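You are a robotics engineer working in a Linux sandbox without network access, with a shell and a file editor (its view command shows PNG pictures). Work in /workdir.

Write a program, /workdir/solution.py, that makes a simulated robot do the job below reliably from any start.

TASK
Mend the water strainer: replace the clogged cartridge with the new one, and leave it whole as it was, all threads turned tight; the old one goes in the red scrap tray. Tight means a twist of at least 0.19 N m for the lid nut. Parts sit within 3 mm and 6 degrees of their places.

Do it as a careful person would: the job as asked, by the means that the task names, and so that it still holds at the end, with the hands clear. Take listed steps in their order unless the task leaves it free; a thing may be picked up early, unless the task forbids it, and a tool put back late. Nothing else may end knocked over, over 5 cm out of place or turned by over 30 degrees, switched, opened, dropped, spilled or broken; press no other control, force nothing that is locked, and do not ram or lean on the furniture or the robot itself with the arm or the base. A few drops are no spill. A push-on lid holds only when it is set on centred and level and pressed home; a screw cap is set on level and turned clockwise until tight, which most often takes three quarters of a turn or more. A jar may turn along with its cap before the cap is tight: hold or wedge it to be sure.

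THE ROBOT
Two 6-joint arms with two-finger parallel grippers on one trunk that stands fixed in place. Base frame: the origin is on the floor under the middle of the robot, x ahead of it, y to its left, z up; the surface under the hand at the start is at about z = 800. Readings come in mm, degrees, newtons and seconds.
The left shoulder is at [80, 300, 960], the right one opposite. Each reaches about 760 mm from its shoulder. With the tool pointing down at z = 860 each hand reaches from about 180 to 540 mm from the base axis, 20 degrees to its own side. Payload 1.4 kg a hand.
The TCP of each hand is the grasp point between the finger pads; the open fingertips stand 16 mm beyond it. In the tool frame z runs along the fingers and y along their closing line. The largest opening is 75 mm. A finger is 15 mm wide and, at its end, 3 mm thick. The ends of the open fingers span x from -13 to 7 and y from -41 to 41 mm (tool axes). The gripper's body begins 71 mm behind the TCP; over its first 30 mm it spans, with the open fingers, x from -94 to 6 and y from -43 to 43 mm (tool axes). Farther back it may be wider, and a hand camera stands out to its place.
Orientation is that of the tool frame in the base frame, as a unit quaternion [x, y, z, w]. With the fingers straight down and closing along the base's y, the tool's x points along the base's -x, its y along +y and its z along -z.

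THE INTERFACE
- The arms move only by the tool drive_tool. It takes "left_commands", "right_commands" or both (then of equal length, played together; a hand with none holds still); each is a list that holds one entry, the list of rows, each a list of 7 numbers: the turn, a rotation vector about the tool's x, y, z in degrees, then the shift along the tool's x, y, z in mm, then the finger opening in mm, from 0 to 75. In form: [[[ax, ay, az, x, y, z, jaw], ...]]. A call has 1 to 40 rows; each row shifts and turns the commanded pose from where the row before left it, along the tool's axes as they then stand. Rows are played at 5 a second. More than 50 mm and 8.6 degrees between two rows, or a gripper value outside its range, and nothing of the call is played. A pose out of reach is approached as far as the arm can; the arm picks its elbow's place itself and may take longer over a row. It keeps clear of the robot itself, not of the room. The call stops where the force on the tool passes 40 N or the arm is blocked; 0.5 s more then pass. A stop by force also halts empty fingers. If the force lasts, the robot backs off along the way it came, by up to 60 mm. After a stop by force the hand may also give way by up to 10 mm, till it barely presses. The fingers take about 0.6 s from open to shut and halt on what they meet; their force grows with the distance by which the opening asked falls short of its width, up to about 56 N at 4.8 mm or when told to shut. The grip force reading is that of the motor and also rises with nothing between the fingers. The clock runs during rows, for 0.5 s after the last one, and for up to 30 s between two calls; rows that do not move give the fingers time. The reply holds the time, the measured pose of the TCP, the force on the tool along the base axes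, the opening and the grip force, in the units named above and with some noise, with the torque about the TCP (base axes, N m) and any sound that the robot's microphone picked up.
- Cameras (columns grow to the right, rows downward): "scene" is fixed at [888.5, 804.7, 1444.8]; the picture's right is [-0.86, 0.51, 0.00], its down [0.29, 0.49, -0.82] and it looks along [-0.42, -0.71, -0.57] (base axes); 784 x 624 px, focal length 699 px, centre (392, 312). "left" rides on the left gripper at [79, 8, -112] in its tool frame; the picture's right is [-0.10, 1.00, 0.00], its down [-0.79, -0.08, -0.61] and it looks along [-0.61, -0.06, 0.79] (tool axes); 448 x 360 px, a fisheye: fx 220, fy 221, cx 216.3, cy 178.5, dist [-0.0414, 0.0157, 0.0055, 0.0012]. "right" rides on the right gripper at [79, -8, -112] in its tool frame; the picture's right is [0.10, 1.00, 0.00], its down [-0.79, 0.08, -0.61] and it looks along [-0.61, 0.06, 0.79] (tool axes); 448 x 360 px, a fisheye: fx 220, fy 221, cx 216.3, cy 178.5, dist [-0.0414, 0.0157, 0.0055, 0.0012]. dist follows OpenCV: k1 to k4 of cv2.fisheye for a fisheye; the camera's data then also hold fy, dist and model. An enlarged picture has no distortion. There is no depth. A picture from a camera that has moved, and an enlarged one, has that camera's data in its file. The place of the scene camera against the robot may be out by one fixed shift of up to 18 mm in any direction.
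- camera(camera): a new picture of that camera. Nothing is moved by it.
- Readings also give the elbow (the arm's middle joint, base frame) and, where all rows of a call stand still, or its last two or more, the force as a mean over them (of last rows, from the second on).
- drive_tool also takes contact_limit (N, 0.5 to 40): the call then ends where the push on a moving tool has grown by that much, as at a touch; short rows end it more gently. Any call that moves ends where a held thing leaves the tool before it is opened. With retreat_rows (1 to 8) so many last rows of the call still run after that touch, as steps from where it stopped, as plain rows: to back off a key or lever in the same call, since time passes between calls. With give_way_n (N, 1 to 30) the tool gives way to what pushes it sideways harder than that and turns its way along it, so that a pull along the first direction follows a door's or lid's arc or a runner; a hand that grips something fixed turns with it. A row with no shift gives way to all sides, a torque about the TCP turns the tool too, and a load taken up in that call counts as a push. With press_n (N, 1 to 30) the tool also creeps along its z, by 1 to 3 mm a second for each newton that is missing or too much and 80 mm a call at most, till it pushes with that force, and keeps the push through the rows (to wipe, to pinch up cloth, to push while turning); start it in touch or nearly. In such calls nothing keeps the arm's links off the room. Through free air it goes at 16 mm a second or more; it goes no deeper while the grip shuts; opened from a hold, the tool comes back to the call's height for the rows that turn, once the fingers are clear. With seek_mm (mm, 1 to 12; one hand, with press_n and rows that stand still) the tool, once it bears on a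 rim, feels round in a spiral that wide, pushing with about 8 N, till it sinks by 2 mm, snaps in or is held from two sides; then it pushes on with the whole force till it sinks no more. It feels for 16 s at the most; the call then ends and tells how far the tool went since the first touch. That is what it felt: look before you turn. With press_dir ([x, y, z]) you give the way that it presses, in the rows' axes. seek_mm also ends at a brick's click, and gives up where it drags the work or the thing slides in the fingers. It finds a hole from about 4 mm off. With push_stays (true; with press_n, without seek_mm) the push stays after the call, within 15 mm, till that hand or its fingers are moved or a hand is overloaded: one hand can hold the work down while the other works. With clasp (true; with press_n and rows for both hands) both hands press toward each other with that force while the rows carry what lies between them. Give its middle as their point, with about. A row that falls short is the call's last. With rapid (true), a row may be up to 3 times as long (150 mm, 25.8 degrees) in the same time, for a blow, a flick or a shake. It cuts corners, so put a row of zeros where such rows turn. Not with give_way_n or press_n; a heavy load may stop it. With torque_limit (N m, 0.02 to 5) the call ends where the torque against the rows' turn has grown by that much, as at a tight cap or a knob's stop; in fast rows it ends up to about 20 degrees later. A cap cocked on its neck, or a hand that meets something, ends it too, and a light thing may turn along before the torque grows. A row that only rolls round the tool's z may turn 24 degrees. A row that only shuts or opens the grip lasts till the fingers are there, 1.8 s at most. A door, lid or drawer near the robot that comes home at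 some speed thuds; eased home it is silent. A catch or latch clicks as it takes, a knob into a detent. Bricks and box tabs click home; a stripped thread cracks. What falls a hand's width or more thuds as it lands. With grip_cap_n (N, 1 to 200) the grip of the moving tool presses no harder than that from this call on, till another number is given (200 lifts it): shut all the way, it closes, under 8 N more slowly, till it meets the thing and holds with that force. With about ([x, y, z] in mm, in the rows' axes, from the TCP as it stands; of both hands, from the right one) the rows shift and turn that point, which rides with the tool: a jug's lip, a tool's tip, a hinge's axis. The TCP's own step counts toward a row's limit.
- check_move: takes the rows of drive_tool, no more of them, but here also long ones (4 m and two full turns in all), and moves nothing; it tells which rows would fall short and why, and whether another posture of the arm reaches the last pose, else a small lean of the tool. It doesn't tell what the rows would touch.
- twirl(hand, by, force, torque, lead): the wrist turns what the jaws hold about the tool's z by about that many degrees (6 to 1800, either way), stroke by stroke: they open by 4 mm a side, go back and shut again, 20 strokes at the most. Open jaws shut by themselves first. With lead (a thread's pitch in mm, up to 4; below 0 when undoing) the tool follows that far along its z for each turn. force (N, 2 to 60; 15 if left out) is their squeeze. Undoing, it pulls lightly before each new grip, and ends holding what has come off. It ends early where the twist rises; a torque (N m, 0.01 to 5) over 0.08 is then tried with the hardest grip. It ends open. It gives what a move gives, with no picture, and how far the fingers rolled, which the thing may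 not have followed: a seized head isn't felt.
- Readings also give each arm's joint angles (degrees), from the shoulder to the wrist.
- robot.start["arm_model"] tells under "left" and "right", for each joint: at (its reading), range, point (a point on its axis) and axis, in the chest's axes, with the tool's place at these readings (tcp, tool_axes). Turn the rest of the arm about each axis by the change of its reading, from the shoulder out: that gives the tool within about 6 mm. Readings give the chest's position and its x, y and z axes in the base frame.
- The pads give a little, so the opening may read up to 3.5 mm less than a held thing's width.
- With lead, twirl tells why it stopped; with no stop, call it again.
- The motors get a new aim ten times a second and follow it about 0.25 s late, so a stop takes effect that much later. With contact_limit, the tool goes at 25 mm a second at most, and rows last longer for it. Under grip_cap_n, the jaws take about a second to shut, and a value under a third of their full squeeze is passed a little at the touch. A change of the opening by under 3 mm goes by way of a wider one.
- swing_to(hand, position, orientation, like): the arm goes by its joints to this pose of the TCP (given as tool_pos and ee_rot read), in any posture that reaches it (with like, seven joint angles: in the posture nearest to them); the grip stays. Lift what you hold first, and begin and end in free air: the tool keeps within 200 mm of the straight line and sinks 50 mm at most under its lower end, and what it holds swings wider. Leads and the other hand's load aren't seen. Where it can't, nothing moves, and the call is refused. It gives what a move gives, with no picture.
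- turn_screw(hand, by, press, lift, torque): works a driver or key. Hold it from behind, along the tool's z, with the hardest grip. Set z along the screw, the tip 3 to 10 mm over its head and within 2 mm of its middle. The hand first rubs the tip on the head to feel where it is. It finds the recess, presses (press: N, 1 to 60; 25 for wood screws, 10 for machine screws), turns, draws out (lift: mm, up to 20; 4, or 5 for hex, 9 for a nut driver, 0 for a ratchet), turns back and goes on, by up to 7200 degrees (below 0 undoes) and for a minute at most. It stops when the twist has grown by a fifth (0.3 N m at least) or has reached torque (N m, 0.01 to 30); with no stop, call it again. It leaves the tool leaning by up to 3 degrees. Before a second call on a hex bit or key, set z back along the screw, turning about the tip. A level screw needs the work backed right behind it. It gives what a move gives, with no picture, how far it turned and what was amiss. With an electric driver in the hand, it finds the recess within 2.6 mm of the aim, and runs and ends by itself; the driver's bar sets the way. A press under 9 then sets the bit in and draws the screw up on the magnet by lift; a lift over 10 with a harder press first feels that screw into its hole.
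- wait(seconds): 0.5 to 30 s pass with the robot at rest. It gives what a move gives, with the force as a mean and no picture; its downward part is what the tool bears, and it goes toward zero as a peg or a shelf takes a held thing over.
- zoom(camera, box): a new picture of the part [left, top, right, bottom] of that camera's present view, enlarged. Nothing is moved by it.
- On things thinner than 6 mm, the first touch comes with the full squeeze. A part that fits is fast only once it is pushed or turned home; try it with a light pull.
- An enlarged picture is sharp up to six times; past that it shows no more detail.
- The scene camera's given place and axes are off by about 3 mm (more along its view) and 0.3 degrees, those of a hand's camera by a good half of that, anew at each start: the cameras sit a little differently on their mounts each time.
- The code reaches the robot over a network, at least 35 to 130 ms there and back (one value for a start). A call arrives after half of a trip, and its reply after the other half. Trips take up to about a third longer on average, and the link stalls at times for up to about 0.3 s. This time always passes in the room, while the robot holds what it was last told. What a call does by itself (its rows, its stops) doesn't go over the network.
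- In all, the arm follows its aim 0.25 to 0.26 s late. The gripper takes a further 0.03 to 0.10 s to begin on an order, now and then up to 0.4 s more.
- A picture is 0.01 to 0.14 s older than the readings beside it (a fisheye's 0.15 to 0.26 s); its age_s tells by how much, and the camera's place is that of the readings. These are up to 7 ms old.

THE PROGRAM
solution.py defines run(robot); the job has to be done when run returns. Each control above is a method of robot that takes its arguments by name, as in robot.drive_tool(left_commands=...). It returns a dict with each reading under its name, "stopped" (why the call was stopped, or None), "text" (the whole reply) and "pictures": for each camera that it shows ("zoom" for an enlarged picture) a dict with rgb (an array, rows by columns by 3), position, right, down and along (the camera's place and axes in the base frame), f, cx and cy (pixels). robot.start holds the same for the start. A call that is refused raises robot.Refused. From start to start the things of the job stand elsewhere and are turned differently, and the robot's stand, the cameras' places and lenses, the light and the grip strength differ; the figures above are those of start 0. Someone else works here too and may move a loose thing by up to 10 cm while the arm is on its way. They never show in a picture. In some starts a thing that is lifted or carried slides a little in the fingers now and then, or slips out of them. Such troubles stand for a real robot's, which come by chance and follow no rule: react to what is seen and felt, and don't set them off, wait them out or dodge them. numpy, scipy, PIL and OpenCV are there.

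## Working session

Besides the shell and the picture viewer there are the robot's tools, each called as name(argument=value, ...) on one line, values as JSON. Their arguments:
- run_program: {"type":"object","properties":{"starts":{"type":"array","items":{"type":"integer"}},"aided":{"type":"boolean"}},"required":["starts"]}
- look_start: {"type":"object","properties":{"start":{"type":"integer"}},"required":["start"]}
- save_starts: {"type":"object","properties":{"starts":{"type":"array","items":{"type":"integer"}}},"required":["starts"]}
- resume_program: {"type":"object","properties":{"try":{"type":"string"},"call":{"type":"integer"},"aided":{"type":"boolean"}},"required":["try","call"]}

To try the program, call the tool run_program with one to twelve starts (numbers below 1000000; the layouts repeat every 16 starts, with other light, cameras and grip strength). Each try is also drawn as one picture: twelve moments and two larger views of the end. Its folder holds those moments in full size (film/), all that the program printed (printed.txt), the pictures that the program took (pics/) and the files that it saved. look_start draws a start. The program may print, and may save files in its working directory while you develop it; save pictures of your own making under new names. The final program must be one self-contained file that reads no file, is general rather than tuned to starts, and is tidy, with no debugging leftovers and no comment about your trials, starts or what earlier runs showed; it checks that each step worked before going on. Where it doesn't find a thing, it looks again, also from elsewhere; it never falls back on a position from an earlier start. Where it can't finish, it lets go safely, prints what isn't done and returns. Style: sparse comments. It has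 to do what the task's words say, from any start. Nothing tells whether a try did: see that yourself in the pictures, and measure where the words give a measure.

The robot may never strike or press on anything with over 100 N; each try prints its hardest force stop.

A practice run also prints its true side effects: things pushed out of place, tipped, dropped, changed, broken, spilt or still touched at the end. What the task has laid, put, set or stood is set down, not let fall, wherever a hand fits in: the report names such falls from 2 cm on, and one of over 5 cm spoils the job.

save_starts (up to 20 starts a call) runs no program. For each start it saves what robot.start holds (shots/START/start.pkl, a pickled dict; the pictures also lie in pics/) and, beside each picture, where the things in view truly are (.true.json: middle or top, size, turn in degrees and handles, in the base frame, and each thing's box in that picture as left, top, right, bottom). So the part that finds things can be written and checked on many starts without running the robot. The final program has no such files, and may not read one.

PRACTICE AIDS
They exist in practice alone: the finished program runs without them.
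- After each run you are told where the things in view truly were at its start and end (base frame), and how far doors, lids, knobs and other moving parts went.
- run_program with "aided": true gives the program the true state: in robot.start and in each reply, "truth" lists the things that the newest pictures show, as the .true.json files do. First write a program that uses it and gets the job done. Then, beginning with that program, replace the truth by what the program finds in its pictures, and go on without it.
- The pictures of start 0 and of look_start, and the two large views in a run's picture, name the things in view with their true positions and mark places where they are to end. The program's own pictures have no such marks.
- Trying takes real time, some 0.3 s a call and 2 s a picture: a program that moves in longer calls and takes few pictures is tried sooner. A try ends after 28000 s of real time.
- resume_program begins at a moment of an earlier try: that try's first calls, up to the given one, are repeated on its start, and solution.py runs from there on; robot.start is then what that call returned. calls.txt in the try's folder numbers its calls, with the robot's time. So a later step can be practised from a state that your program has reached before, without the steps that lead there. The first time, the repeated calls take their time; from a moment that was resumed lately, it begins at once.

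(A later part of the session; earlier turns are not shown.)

View /workdir/v/a.png

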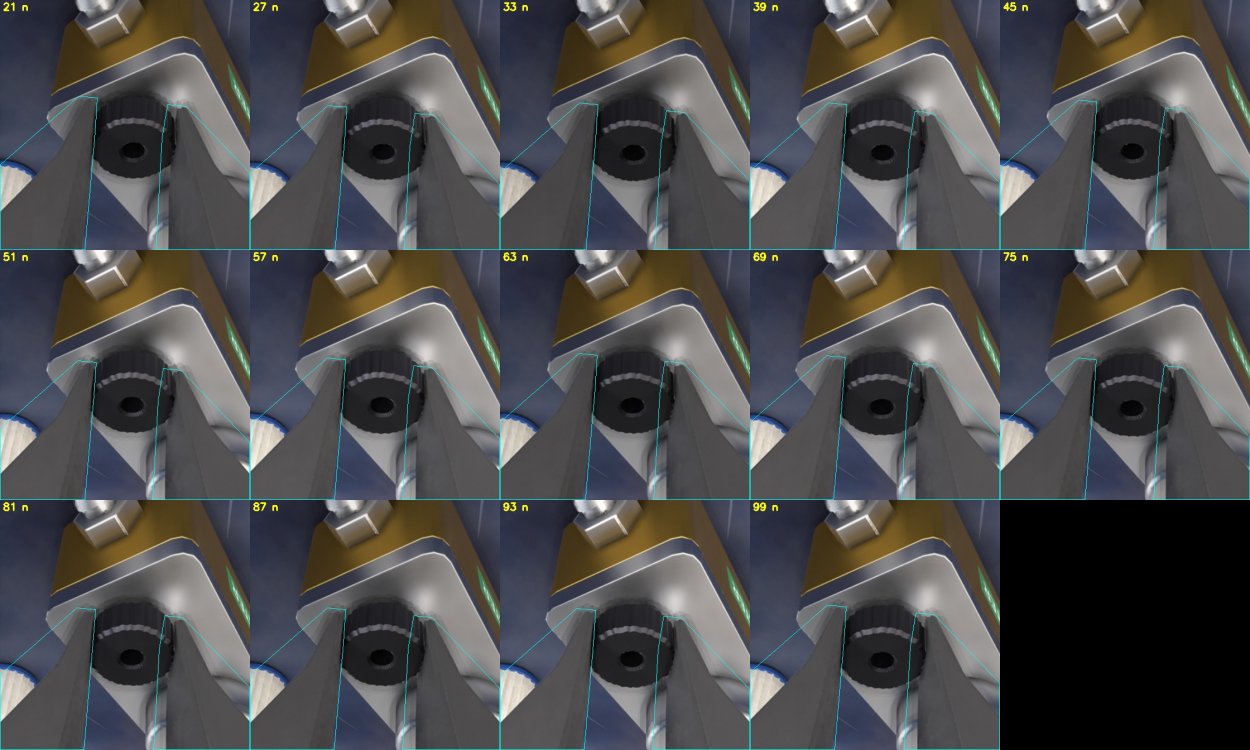

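```bash
cd /workdir && ls && wc -l src/* && cat mk.sh && cat src/a_geom.py
```

```text
__pycache__
cal.pkl
ex2.py
ex3.py
ex4.py
exlib.py
hy.pkl
kin.py
mk.sh
pics
runs
sheet.py
shots
solution.py
src
start0
t1.py
t2.py
t3.py
t4.py
t5.py
t6.py
tools.py
v
vis.py
  117 src/a_geom.py
  236 src/b_vision.py
  147 src/c_arm.py
   34 src/dev.py
   37 src/x1.py
  571 total
#!/bin/bash
cd /workdir/src; cat a_geom.py b_vision.py c_arm.py dev.py "$@" > ../solution.py; python3 -m py_compile ../solution.py
import cv2
import numpy as np
from scipy.ndimage import map_coordinates
from scipy.spatial.transform import Rotation

TABLE = 800.0
UP = np.array([0, 0, 1.0])


class Trouble(Exception):
    """A step that could not be done."""


# ---------------------------------------------------------------- geometry

def rot(v):
    return cv2.Rodrigues(np.radians(np.asarray(v, float)))[0]


def rotvec(R):
    return Rotation.from_matrix(R).as_rotvec(degrees=True)


def yawed(angle):
    return rot([0, 0, angle])


def yaw_of(R):
    return np.degrees(np.arctan2(R[1, 0], R[0, 0]))


def tilt_of(R):
    return np.degrees(np.arccos(np.clip(R[2, 2], -1, 1)))


def wrap(angle, period=360):
    return (angle + period / 2) % period - period / 2


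def pose(p=(0, 0, 0), R=np.eye(3)):
    T = np.eye(4)
    T[:3, :3], T[:3, 3] = R, p
    return T


def carry(T, points):
    return np.asarray(points, float) @ T[:3, :3].T + T[:3, 3]


def shifted(T, d):
    return pose(T[:3, 3] + d, T[:3, :3])


def raised(T, dz):
    return shifted(T, UP * dz)


def gap(A, B):
    """The shift and turn, in base axes, that take pose A to pose B."""
    return np.r_[B[:3, 3] - A[:3, 3], rotvec(B[:3, :3] @ A[:3, :3].T)]


def line(A, B, step=20.0, turn=6.0):
    d = gap(A, B)
    n = int(max(1, np.ceil(np.linalg.norm(d[:3]) / step), np.ceil(np.linalg.norm(d[3:]) / turn)))
    return [pose(A[:3, 3] + d[:3] * k / n, rot(d[3:] * k / n) @ A[:3, :3]) for k in range(1, n + 1)]


PINCH = np.array([0, 0, 10.0])


def hand_pose(point, yaw, lean):
    """Fingers down at `point`, their tips leaning toward the heading `yaw`."""
    R = yawed(yaw) @ rot([0, -lean, 0]) @ np.diag([-1.0, 1, -1])
    return pose(np.asarray(point, float) - R @ PINCH, R)


inv = np.linalg.inv


class Chain:
    """The six moving joints of one arm."""
    MOVING = [0, 1, 3, 4, 5, 6]

    def __init__(self, start, side):
        model = start['arm_model'][side]
        chest = pose(start['chest position'], np.array(start['chest axes']).T)
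        self.q0 = np.array(model['at'])[self.MOVING]
        self.low, self.high = np.array(model['range'])[self.MOVING].T
        self.points = carry(chest, np.array(model['point'])[self.MOVING])
        axes = np.array(model['axis'])[self.MOVING] @ chest[:3, :3].T
        self.axes = axes / np.linalg.norm(axes, axis=1)[:, None]
        tool = Rotation.from_matrix(chest[:3, :3] @ np.array(model['tool_axes']).T).as_matrix()
        self.tool = pose(carry(chest, model['tcp']), tool)

    def forward(self, q, jacobian=False):
        R, t, axes, points = np.eye(3), np.zeros(3), [], []
        for axis, point, angle in zip(self.axes, self.points, q - self.q0):
            axes.append(R @ axis)
            points.append(R @ point + t)
            R = R @ rot(axis * angle)
            t = points[-1] - R @ point
        T = pose(t, R) @ self.tool
        if not jacobian:
            return T
        return T, np.vstack([np.radians(np.cross(axes, T[:3, 3] - points)).T, np.transpose(axes)])

    def inverse(self, T, q):
        for _ in range(30):
            now, J = self.forward(q, True)
            e = gap(now, T)
            if np.abs(e).max() < .01:
                return q
            d = np.linalg.solve(J.T @ J + 1e-3 * np.eye(6), J.T @ e)
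            q = q + d * min(1, 25 / np.abs(d).max())
            q[2] = max(q[2], 13.0)
        return None
```

```bash
cd /workdir && cat src/b_vision.py
```

```text
# ---------------------------------------------------------------- pictures

LIGHT, BRASS, RED, BLUE = range(4)


class View:
    """One picture with its camera; `fix` takes the read frame to the estimated true one."""

    def __init__(self, data, fix=np.eye(4)):
        self.rgb = data['rgb']
        self.eye = carry(fix, data['position'])
        self.axes = np.array([data['right'], data['down'], data['along']]) @ fix[:3, :3].T
        self.f = np.array([data['f'], data.get('fy', data['f'])])
        self.centre = np.array([data['cx'], data['cy']])
        self.dist = data.get('dist')
        self.mask = np.zeros(self.rgb.shape[:2], np.uint8)
        r, g, b = np.moveaxis(cv2.GaussianBlur(self.rgb.astype(np.float32), (0, 0), .7), -1, 0)
        total = r + g + b + 45
        self.layers = [np.log(total), 3 * (r + .5 * g - 1.5 * b) / total,
                       1.5 * (2 * r - g - b) / total, 3 * (b - r) / total]

    def project(self, points):
        c = (np.asarray(points, float) - self.eye) @ self.axes.T
        if self.dist is None:
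            return self.centre + self.f * c[..., :2] / np.maximum(c[..., 2:], 1)
        r = np.linalg.norm(c[..., :2], axis=-1, keepdims=True) + 1e-9
        t = np.arctan2(r, c[..., 2:])
        t = t * (1 + sum(k * t ** (2 * i + 2) for i, k in enumerate(self.dist)))
        return self.centre + self.f * c[..., :2] * t / r

    def scale(self, points):
        """Pixels to a millimetre at these points."""
        d = np.asarray(points) - self.eye
        return self.f[0] / np.maximum(d @ self.axes[2] if self.dist is None else np.linalg.norm(d, axis=-1), 30)

    def shows(self, u):
        h, w = self.mask.shape
        x, y = np.clip(u[..., 0], 0, w - 1).astype(int), np.clip(u[..., 1], 0, h - 1).astype(int)
        return (x > 2) & (y > 2) & (x < w - 3) & (y < h - 3) & (self.mask[y, x] == 0)

    def cover(self, points):
        u = np.clip(self.project(points), -5e3, 5e3)
        cv2.fillConvexPoly(self.mask, cv2.convexHull(np.int32(u)), 1)

    def cover_fingers(self, T, jaw):
        sections = [(17, (-7, 5), (-1.5, 4)), (-20, (-25, 8), (-1.5, 14)), (-60, (-70, 9), (-1.5, 34))]
        for s in (-1, 1):
            self.cover(carry(T, [[x, s * (jaw / 2 + y), z] for z, xs, ys in sections for x in xs for y in ys]))


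def sample(layer, u):
    return map_coordinates(layer, [u[..., 1] - .5, u[..., 0] - .5], order=1, mode='nearest')


# ---------------------------------------------------------------- shapes and their edges
# A solid is an upright prism: middle x, y, half sizes, corner radius, foot and top.

def disc(x, r, z0, z1):
    return (x, 0, r, r, r, z0, z1)


def outline(solid, z, step):
    x, y, hx, hy, r = solid[:5]
    points, normals = [], []
    for k, (sx, sy) in enumerate([(1, 1), (-1, 1), (-1, -1), (1, -1)]):
        corner = np.array([x + sx * (hx - r), y + sy * (hy - r)])
        n = max(2, int(r * np.pi / 2 / step))
        a = (k + (np.arange(n) + .5) / n) * np.pi / 2
        normals.append(np.c_[np.cos(a), np.sin(a)])
        points.append(corner + r * normals[-1])
        out = np.array([np.cos((k + 1) * np.pi / 2), np.sin((k + 1) * np.pi / 2)])
        length = 2 * ((hy if k % 2 else hx) - r)
        n = int(length / step)
        normals.append(np.tile(out, (n, 1)))
        points.append(corner + r * out + np.outer((np.arange(n) + .5) / max(n, 1) * length, [-out[1], out[0]]))
    points, normals = np.vstack(points), np.vstack(normals)
    return np.c_[points, np.full(len(points), z)], np.c_[normals, np.zeros(len(points))]


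def hidden(points, eye, solids):
    d = eye - points
    d /= np.linalg.norm(d, axis=1)[:, None]
    Q = points[:, None] + d[:, None] * np.r_[1:12:1.0, 12:110:2.5][None, :, None]
    out = np.zeros(len(points), bool)
    for x, y, hx, hy, r, z0, z1 in solids:
        ax = np.maximum(np.abs(Q[..., 0] - x) - hx + r, 0)
        ay = np.maximum(np.abs(Q[..., 1] - y) - hy + r, 0)
        out |= ((np.hypot(ax, ay) < r - .05) & (Q[..., 2] > z0 + .05) & (Q[..., 2] < z1 - .05)).any(1)
    return out


class Edges:
    """Edge samples seen from `eye`: place, way out, way along, colour layer, and whether the inside is higher."""

    def __init__(self, eye, solids):
        self.eye, self.solids, self.rows = eye, list(solids), []

    def add(self, points, out, along, layer, sign):
        n = len(points)
        self.rows.append(np.c_[points, np.broadcast_to(out, (n, 3)), np.broadcast_to(along, (n, 3)),
                               np.full(n, layer), np.full(n, sign)])

    def rim(self, solid, z, layer, sign, side='all', out=None, step=2.0):
        P, N = outline(solid, z, step)
        facing = ((self.eye - P) * N).sum(1) / np.linalg.norm(self.eye - P, axis=1)
        k = {'all': facing > -2, 'near': facing > .06, 'far': facing < -.02}[side]
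        self.add(P[k], N[k] if out is None else out, np.cross(UP, N[k]), layer, sign)

    def flanks(self, solid, layer, sign, step=2.0):
        P, N = outline(solid, solid[5], .3 if solid[2] < 30 else 1)
        facing = ((self.eye - P) * N).sum(1)
        z = np.arange(solid[5] + step / 2, solid[6], step)
        for i in np.nonzero(facing * np.roll(facing, -1) < 0)[0]:
            self.add(np.c_[np.tile(P[i, :2], (len(z), 1)), z], N[i], UP, layer, sign)

    def silhouette(self, solid, layer, sign, step=2.0):
        self.rim(solid, solid[6], layer, sign, 'far', step=step)
        self.rim(solid, solid[5], layer, sign, 'near', -UP, step)
        self.flanks(solid, layer, sign, step)

    def visible(self):
        E = np.vstack(self.rows)
        return E[~hidden(E[:, :3] + .15 * E[:, 3:6], self.eye, self.solids)]


STUD_X, BODY_TOP, LID_TOP = 56.0, 42.0, 50.0
BODY = (0, 0, 70, 26, 6, 0, BODY_TOP)
PLATE = (0, 0, 70, 26, 6, BODY_TOP, LID_TOP)
DOME = disc(0, 22, LID_TOP, 66)
BARBS = [(s * 85, 0, 16, 10, 1, 11, 31) for s in (-1, 1)]


def strainer_shape(lid=True, nuts=(-1, 1)):
    def edges(eye):
        e = Edges(eye, [BODY] + BARBS)
        e.rim(BODY, 0, BRASS, 1, 'near', -UP)
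        e.flanks(BODY, BRASS, 1)
        if lid:
            e.solids += [PLATE, DOME]
            e.rim(BODY, BODY_TOP, BRASS, 1, 'near', UP)
            e.rim(PLATE, LID_TOP, LIGHT, 1)
        else:
            e.rim(BODY, BODY_TOP, BRASS, 1, 'far')
        for s in nuts:
            e.solids.append(disc(s * STUD_X, 12.1, 55.3, 65.8))
            e.silhouette(e.solids[-1], LIGHT, -1, 1.5)
        return e.visible()
    return edges


# ---------------------------------------------------------------- fitting a shape to a picture

def in_picture(view, E, T):
    P = carry(T, E[:, :3])
    u = view.project(P)
    along = view.project(P + .1 * E[:, 6:9] @ T[:3, :3].T) - u
    n = np.c_[along[:, 1], -along[:, 0]] / (np.linalg.norm(along, axis=1)[:, None] + 1e-9)
    out = view.project(P + .1 * E[:, 3:6] @ T[:3, :3].T) - u
    return P, u, n * np.sign((out * n).sum(1))[:, None]


def signed(values, sign):
    """Edge response with the expected polarity; sign 0 takes either."""
    return np.where(sign == 0, np.abs(values), values * sign)


def candidates(view, shape, T, reach, turns=(0,), lifts=(0,), step=2.5, keep=3):
    """The best poses on a grid round T, by the agreement of edge directions."""
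    blur = max(1.0, .6 * step * view.scale(T[:3, 3]))
    fields = []
    for layer in view.layers:
        gy, gx = np.gradient(layer)
        fields.append(cv2.GaussianBlur(np.dstack([gx, gy]) / (np.hypot(gx, gy) + .05)[..., None], (0, 0), blur) * blur)
    fields = np.array(fields)
    h, w = view.mask.shape
    g = step * np.arange(-int(reach / step), int(reach / step) + 1)
    shifts = np.array([[x, y, 0] for x in g for y in g])
    found = []
    for turn in turns:
        turned = pose(T[:3, 3], yawed(turn) @ T[:3, :3])
        E = shape(carry(inv(turned), view.eye))
        E = E[::1 + len(E) // 200]
        for dz in lifts:
            P, _, n = in_picture(view, E, raised(turned, dz))
            U = view.project(P[None] + shifts[:, None])
            G = fields[E[:, 9].astype(int), np.clip(U[..., 1], 0, h - 1).astype(int), np.clip(U[..., 0], 0, w - 1).astype(int)]
            score = (np.clip(signed(-(G * n).sum(-1), E[:, 10]), -.3, .8) * view.shows(U)).mean(1)
            found += [(score[i], shifted(turned, shifts[i] + UP * dz)) for i in np.argsort(-score)[:keep]]
    return [T for _, T in sorted(found, key=lambda f: -f[0])[:keep]]


class Fit:
    def __init__(self, T, score, seen):
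        self.T, self.score, self.seen = T, score, seen


def refine(view, shape, T, prior, sigma, widths=(3, 2, 1.5, 1, .7, .5, .4, .4)):
    """Pulls the shape's edges onto the picture's; sigma says how far it may stray from the prior."""
    stiffness = 1 / np.array(sigma, float) ** 2
    for k, width in enumerate(widths):
        if k % 3 == 0:
            E = shape(carry(inv(T), view.eye))
        P, u, n = in_picture(view, E, T)
        px = view.scale(P)
        w = np.maximum(width * px, 1.2)
        offsets = np.linspace(-2, 2, 33) * w[:, None]
        U = u[:, None] + offsets[..., None] * n[:, None]
        g = np.zeros(offsets.shape)
        for layer in set(E[:, 9].astype(int)):
            m = E[:, 9] == layer
            half = .75 * n[m, None]
            g[m] = sample(view.layers[layer], U[m] - half) - sample(view.layers[layer], U[m] + half)
        g = np.maximum(signed(g, E[:, 10:11]), 0)
        best = np.arange(len(g)), (g ** 2 * np.exp(-.5 * (offsets / w[:, None]) ** 2)).argmax(1)
        peak = g ** 3 * (np.abs(offsets - offsets[best][:, None]) <= np.maximum(1.5, w / 4)[:, None]) + 1e-12
        d = (peak * offsets).sum(1) / peak.sum(1)
        shown = view.shows(u)
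        trust = shown * g[best] ** 2 / (g[best] ** 2 + .06 ** 2)
        moves = [np.broadcast_to(a, P.shape) for a in np.eye(3)] + [np.radians(np.cross(a, P - T[:3, 3])) for a in np.eye(3)]
        J = np.array([((view.project(P + .1 * m) - u) * n).sum(1) * 10 for m in moves]).T
        pull, x = gap(T, prior), np.zeros(6)
        for _ in range(4):
            weight = trust / (1 + ((d - J @ x) / (.6 * w)) ** 2) / (3 * w) ** 2
            x = np.linalg.solve(J.T @ (J * weight[:, None]) + np.diag(stiffness), J.T @ (weight * d) + stiffness * pull)
        T = pose(T[:3, 3] + x[:3], rot(x[3:]) @ T[:3, :3])
    hits = trust * np.exp(-.5 * ((d - J @ x) / np.maximum(.5 * px, 1)) ** 2)
    fit = Fit(T, hits.sum() / max(shown.sum(), .4 * len(shown), 1), shown.mean())
    fit.u, fit.hits, fit.res, fit.E = u, hits, (d - J @ x) / px, E  # DEV
    return fit


def locate(view, shape, T, sigma, reach, turns=(0,), lifts=(0,), step=2.5):
    starts = candidates(view, shape, T, reach, turns, lifts, step) + [T]
    return max((refine(view, shape, S, T, sigma) for S in starts), key=lambda fit: fit.score)
```

```bash
cd /workdir && cat src/c_arm.py src/dev.py src/x1.py; cat sheet.py tools.py
```

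```text
# ---------------------------------------------------------------- one arm

FRICTION = np.array([.3, 1.1, 1.05, .85, .55, .65])


class Arm:
    """Moves a hand to true poses, allowing for joint friction and for the offset of the joint readings."""

    def __init__(self, robot, side):
        self.robot, self.side = robot, side
        self.chain = Chain(robot.start, side)
        self.bias = np.zeros(6)
        self.lag = {1: FRICTION.copy(), -1: -FRICTION}
        self.q = self.chain.q0.copy()
        self.take(robot.start)
        self.aim = self.q.copy()
        self.jaw = min(self.width, 75.0)
        self.lens = View(robot.start['pictures'][side], inv(self.read))
        self.shoulder = self.chain.points[0]

    def take(self, reply):
        def get(name):
            return reply[f'{self.side}_{name}']
        self.reply = reply
        self.read = pose(get('tool_pos'), Rotation.from_quat(get('ee_rot')).as_matrix())
        joints = np.array(get('joint angles'))[Chain.MOVING]
        q = self.chain.inverse(self.read, joints)
        self.q = joints if q is None else q
        self.width = get('grip_width')
        self.force = np.array(reply.get(f'{self.side}_mean force', get('ft_force')))
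        self.torque = np.array(get('ft_torque'))

    @property
    def T(self):
        return self.chain.forward(self.q + self.bias)

    def heading(self, point):
        return np.degrees(np.arctan2(point[1] - self.shoulder[1], point[0] - self.shoulder[0]))

    def joints_for(self, T, seed=None):
        """The readings at which the hand truly has this pose, or None."""
        if seed is None:
            seed = np.array([0, 35, 70, 65, 90, 0.0])
            seed[0] = self.heading(T[:3, 3]) * np.sign(self.chain.axes[0][2])
        q = self.chain.inverse(T, seed + self.bias)
        return None if q is None else q - self.bias

    def room(self, q):
        """Degrees left to the nearest limit."""
        if q is None:
            return -99.0
        return min((q - self.chain.low).min(), (self.chain.high - q).min(), (q[2] - 20) / 2)

    def play(self, aims, jaws, **options):
        rows, before = [], self.chain.forward(self.aim)
        for aim, jaw in zip(aims, jaws):
            for T in line(before, self.chain.forward(aim), 45, 8.4):
                step = inv(before) @ T
                rows.append([float(v) for v in (*rotvec(step[:3, :3]), *step[:3, 3], jaw)])
                before = T
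        self.aim, self.jaw = aims[-1], jaws[-1]
        for k in range(0, len(rows), 40):
            self.take(self.robot.drive_tool(**{f'{self.side}_commands': [rows[k:k + 40]]}, **options))
            if self.reply['stopped'] or 'out of reach' in self.reply['text']:
                raise Trouble('move stopped: %s %s' % (self.reply['stopped'], self.reply['text'][-400:]))

    def follow(self, path, jaw=None, learn=True):
        qs = [self.q]
        for T in path:
            qs.append(self.joints_for(T, qs[-1]))
            if self.room(qs[-1]) < 0:
                raise Trouble('a pose is out of reach')
        way, run, last, aims = np.zeros(6), np.zeros(6), self.q.copy(), []
        for q in qs[1:]:
            moved = np.abs(q - last) > .2
            new = np.where(moved, np.sign(q - last), way)
            run = np.where(new == way, run, 0) + np.abs(q - last) * moved
            way, last = new, np.where(moved, q, last)
            lag = np.select([way > 0, way < 0], [self.lag[1], self.lag[-1]], (self.lag[1] + self.lag[-1]) / 2)
            aims.append(np.clip(q + lag, self.chain.low + .3, self.chain.high - .3))
        aims += aims[-1:]
        self.play(aims, [self.jaw if jaw is None else jaw] * len(aims))
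        if learn:
            for s in (1, -1):
                k = (way == s) & (run > 1.2)
                self.lag[s][k] += .4 * np.clip(self.aim - self.q - self.lag[s], -1, 1)[k]

    def move(self, T, jaw=None, step=20.0, learn=True):
        self.follow(line(self.T, T, step), jaw, learn)

    def rest(self, jaw=None, rows=2, **options):
        """Stops pushing: the aim goes to where the arm is."""
        aim = np.clip(self.q + (self.lag[1] + self.lag[-1]) / 2, self.chain.low + .3, self.chain.high - .3)
        self.play([aim] * rows, [self.jaw if jaw is None else jaw] * rows, **options)

    def look(self, points=None, pad=8):
        """A picture from the hand, enlarged on the points if any are given."""
        if points is None:
            data = self.robot.camera(camera=self.side)['pictures'][self.side]
        else:
            u = self.lens.project(carry(inv(self.T), points))
            h, w = self.lens.mask.shape
            half = np.clip(np.ptp(u, axis=0).max() / 2 + pad, 32, 115)
            x, y = np.clip((u.min(0) + u.max(0)) / 2, [half + 40, half], [w - 40 - half, h - half])
            box = [int(v) for v in (x - half, y - half, x + half, y + half)]
            data = self.robot.zoom(camera=self.side, box=box)['pictures']['zoom']
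        view = View(data, self.T @ inv(self.read))
        view.cover_fingers(self.T, self.width)
        return view


class Whereabouts:
    """Kalman filter for the joint offsets of both arms and the strainer's x, y and heading."""

    def __init__(self, arms, T):
        self.arms, self.x = arms, np.r_[T[:2, 3], yaw_of(T)]
        self.P = np.zeros((15, 15))
        for k, arm in enumerate(arms):
            J = arm.chain.forward(np.array([0, 35, 70, 65, 90, 0.0]), True)[1]
            spread = inv(J) @ np.diag([6, 6, 4, 3, 3, 3.0])
            self.P[6 * k:6 * k + 6, 6 * k:6 * k + 6] = spread @ spread.T
        self.P[12:, 12:] = np.diag([30, 30, 10.0]) ** 2

    @property
    def T(self):
        return pose([*self.x[:2], TABLE], yawed(self.x[2]))

    def update(self, arm, seen):
        """`seen`: the strainer's pose as a picture from this arm gave it."""
        k = slice(0, 6) if arm is self.arms[0] else slice(6, 12)
        in_hand = inv(arm.T) @ seen
        self.P[k, k] += np.diag([.15, .1, .1, .12, .12, .1]) ** 2
        off = gap(self.T, seen)
        self.P[12:, 12:] += np.diag([1, 1, .7]) ** 2
        prior, shift = np.r_[self.arms[0].bias, self.arms[1].bias, self.x], np.zeros(15)
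        for _ in range(3):
            T, J = arm.chain.forward(arm.q + arm.bias, True)
            seen = T @ in_hand
            H = np.zeros((6, 15))
            H[:, k] = -np.vstack([J[:3] + np.radians(np.cross(J[3:].T, seen[:3, 3] - T[:3, 3])).T, J[3:]])
            H[[0, 1, 5], [12, 13, 14]] = 1
            gain = self.P @ H.T @ inv(H @ self.P @ H.T + np.diag([.3, .3, .3, .2, .2, .15]) ** 2)
            shift = gain @ (gap(self.T, seen) + H @ shift)
            self.arms[0].bias, self.arms[1].bias, self.x = np.split(prior + shift, [6, 12])
        self.P -= gain @ H @ self.P

# ---- development hooks
import pickle, os, time
np.set_printoptions(linewidth=200, suppress=True, precision=1)
_out = open('out.txt', 'w', buffering=1); _n = [0]; CALLS = [0]; TRUTH = {}; NOW = [0]
def log(*a): print('[%d|%.0f]' % (CALLS[0], NOW[0]), *a, file=_out)
def shot(tag, view, *fits):
    im = view.rgb.copy()
    cs, _ = cv2.findContours(view.mask, cv2.RETR_LIST, cv2.CHAIN_APPROX_SIMPLE); cv2.drawContours(im, cs, -1, (0, 255, 255), 1)
    for f in fits:
        for u, h in zip(f.u, f.hits):
            if np.abs(u).max() < 3000: cv2.circle(im, (int(u[0] * 16 - 8), int(u[1] * 16 - 8)), 9, (0, 255, 0) if h > .4 else (255, 0, 0), -1, cv2.LINE_AA, 4)
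    cv2.putText(im, '%d %s ' % (CALLS[0], tag) + ' '.join('%.2f' % f.score for f in fits), (5, 18), 0, .6, (255, 255, 0), 2)
    os.makedirs('dbg', exist_ok=True); _n[0] += 1
    cv2.imwrite('dbg/%03d_%d_%s.jpg' % (_n[0], CALLS[0], tag), im[..., ::-1], [cv2.IMWRITE_JPEG_QUALITY, 92])
    d = {k: v for k, v in view.__dict__.items() if k != 'layers'}
    pickle.dump((d, [f.T for f in fits], dict(TRUTH)), open('dbg/%03d_%d_%s.pkl' % (_n[0], CALLS[0], tag), 'wb'))
class Spy:
    def __init__(s, robot): s._r = robot; s.start = robot.start; s.Refused = robot.Refused; s.note(robot.start)
    def note(s, r):
        NOW[0] = r.get('t', NOW[0])
        if 'truth' in r:
            nuts = [o for o in r['truth'] if o['name'] == 'lid nut']
            TRUTH.update({o['name']: o for o in r['truth']}); TRUTH['nuts'] = nuts
    def __getattr__(s, name):
        def call(**k):
            r = getattr(s._r, name)(**k); CALLS[0] += 1; s.note(r); return r
        return call
def tr(*names):
    out = []
    for n in names:
        for o in (TRUTH.get('nuts', []) if n == 'nuts' else [TRUTH[k] for k in TRUTH if n in k and k != 'nuts' and 'centre' in TRUTH[k]]):
            out.append('%s %s y%d t%d' % (o['name'][-8:], [int(v) for v in o['centre']], o['yaw'], o['tilt']))
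    return ' | '.join(out)

def box_points(T, hx, hy, z0, z1): return carry(T, [[x, y, z] for x in (-hx, hx) for y in (-hy, hy) for z in (z0, z1)])
def run(robot):
    robot = Spy(robot)
    b = TRUTH['strainer body']
    arms = [Arm(robot, 'right'), Arm(robot, 'left')]; A = arms[0]
    W = Whereabouts(arms, pose(b['centre'], yawed(b['yaw'])))
    def sight(nuts, reach=8, **k):
        v = A.look(box_points(W.T, 72, 28, 0, 66))
        f = locate(v, strainer_shape(True, nuts), W.T, (15, 15, 15, 5, 5, 5), reach, **k)
        log('sight', '%.2f' % f.score, gap(W.T, f.T)); shot('s', v, f); W.update(A, f.T); log('  bias', A.bias, W.x)
    c = lambda z: carry(W.T, [56, 0, z])
    h = A.heading(c(0))
    A.move(hand_pose(carry(W.T, [0, 0, 110]), h, 10)); sight((-1, 1), 30, turns=(-4, 0, 4), lifts=(-10, 0, 10))
    for d in (-50, 50):
        A.move(hand_pose(c(85), h + d, 10), jaw=44); sight((-1, 1))
    def stroke(a, b, z, jaw=None, learn=True, n=None):
        n = n or int(abs(b - a) / 7.5) + 1
        A.follow([hand_pose(c(z), h + a + (b - a) * k / n, 10) for k in range(1, n + 1)], jaw, learn)
    def err(): return carry(inv(W.T), carry(A.T, PINCH)) - [56, 0, 0]
    stroke(50, -50, 85)
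    z = 60.5
    A.move(hand_pose(c(z), h - 50, 10), step=8); sight((-1, 1)); log('down', err())
    for k in range(int(os.environ.get('N', 14))):
        A.rest(0, 4); A.rest(); log('grip', err(), A.width, A.reply['right_grasp_force'], A.force)
        if k == 0:
            for j in range(8):
                stroke(-50 + j * 1.5, -50 + (j + 1) * 1.5, z, learn=False); log('  t', A.torque * 100, A.aim - A.q, tr('nuts', 'body'))
            stroke(-38, 50, z, learn=False)
        else:
            stroke(-50, 50, z, learn=False)
        log('turned', err(), A.force, A.torque * 100, A.aim - A.q, tr('nuts', 'body'))
        v = A.look(box_points(shifted(W.T, W.T[:3, 0] * 56), 20, 20, 45, 75)); shot('n', v)
        nut = min(TRUTH['nuts'], key=lambda o: o['centre'][1])
        z = nut['centre'][2] - 800 + 2.5
        if z > 60.5 + 9: break
        A.rest(44, 3); stroke(50, -50, z); log('back', err(), tr('nuts'))
import sys,glob,cv2
from tools import *
# sheet.py run pattern size cols [slice]
d=sys.argv[1]
if d=='last': d=sorted(glob.glob('/workdir/runs/*'))[-1]
elif not d.startswith('/'): d=glob.glob('/workdir/runs/'+d+'*')[0]
f=sorted(sum([glob.glob(d+'/'+(p if '/' in p else 'dbg/'+p+'.jpg')) for p in sys.argv[2].split(',')],[]))
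if len(sys.argv)>5: f=eval('f['+sys.argv[5]+']')
s=int(sys.argv[3]);ims=[cv2.imread(x)[...,::-1] for x in f]
save('/workdir/v/a.png',tile([cv2.resize(i,(s,s*i.shape[0]//i.shape[1]),interpolation=cv2.INTER_AREA) for i in ims],int(sys.argv[4])));print(len(f))
import json,pickle,numpy as np,cv2
def truth(i):
    d={}
    for c in ['scene','left','right']:
        for o in json.load(open(f'/workdir/shots/{i}/pics/000_{c}.true.json'))['things']:
            d[json.dumps({a:b for a,b in o.items() if a!='box'})]=o
    return list(d.values())
def start(i): return pickle.load(open(f'/workdir/shots/{i}/start.pkl','rb'))
def save(p,rgb): cv2.imwrite(p,np.ascontiguousarray(rgb[...,::-1]))
def tile(ims,n):
    h=max(i.shape[0] for i in ims);w=max(i.shape[1] for i in ims)
    r=(len(ims)+n-1)//n
    o=np.zeros((r*h,n*w,3),np.uint8)
    for k,i in enumerate(ims):
        if i.ndim==2:i=np.dstack([i]*3)
        o[k//n*h:k//n*h+i.shape[0],k%n*w:k%n*w+i.shape[1]]=i
    return o
```

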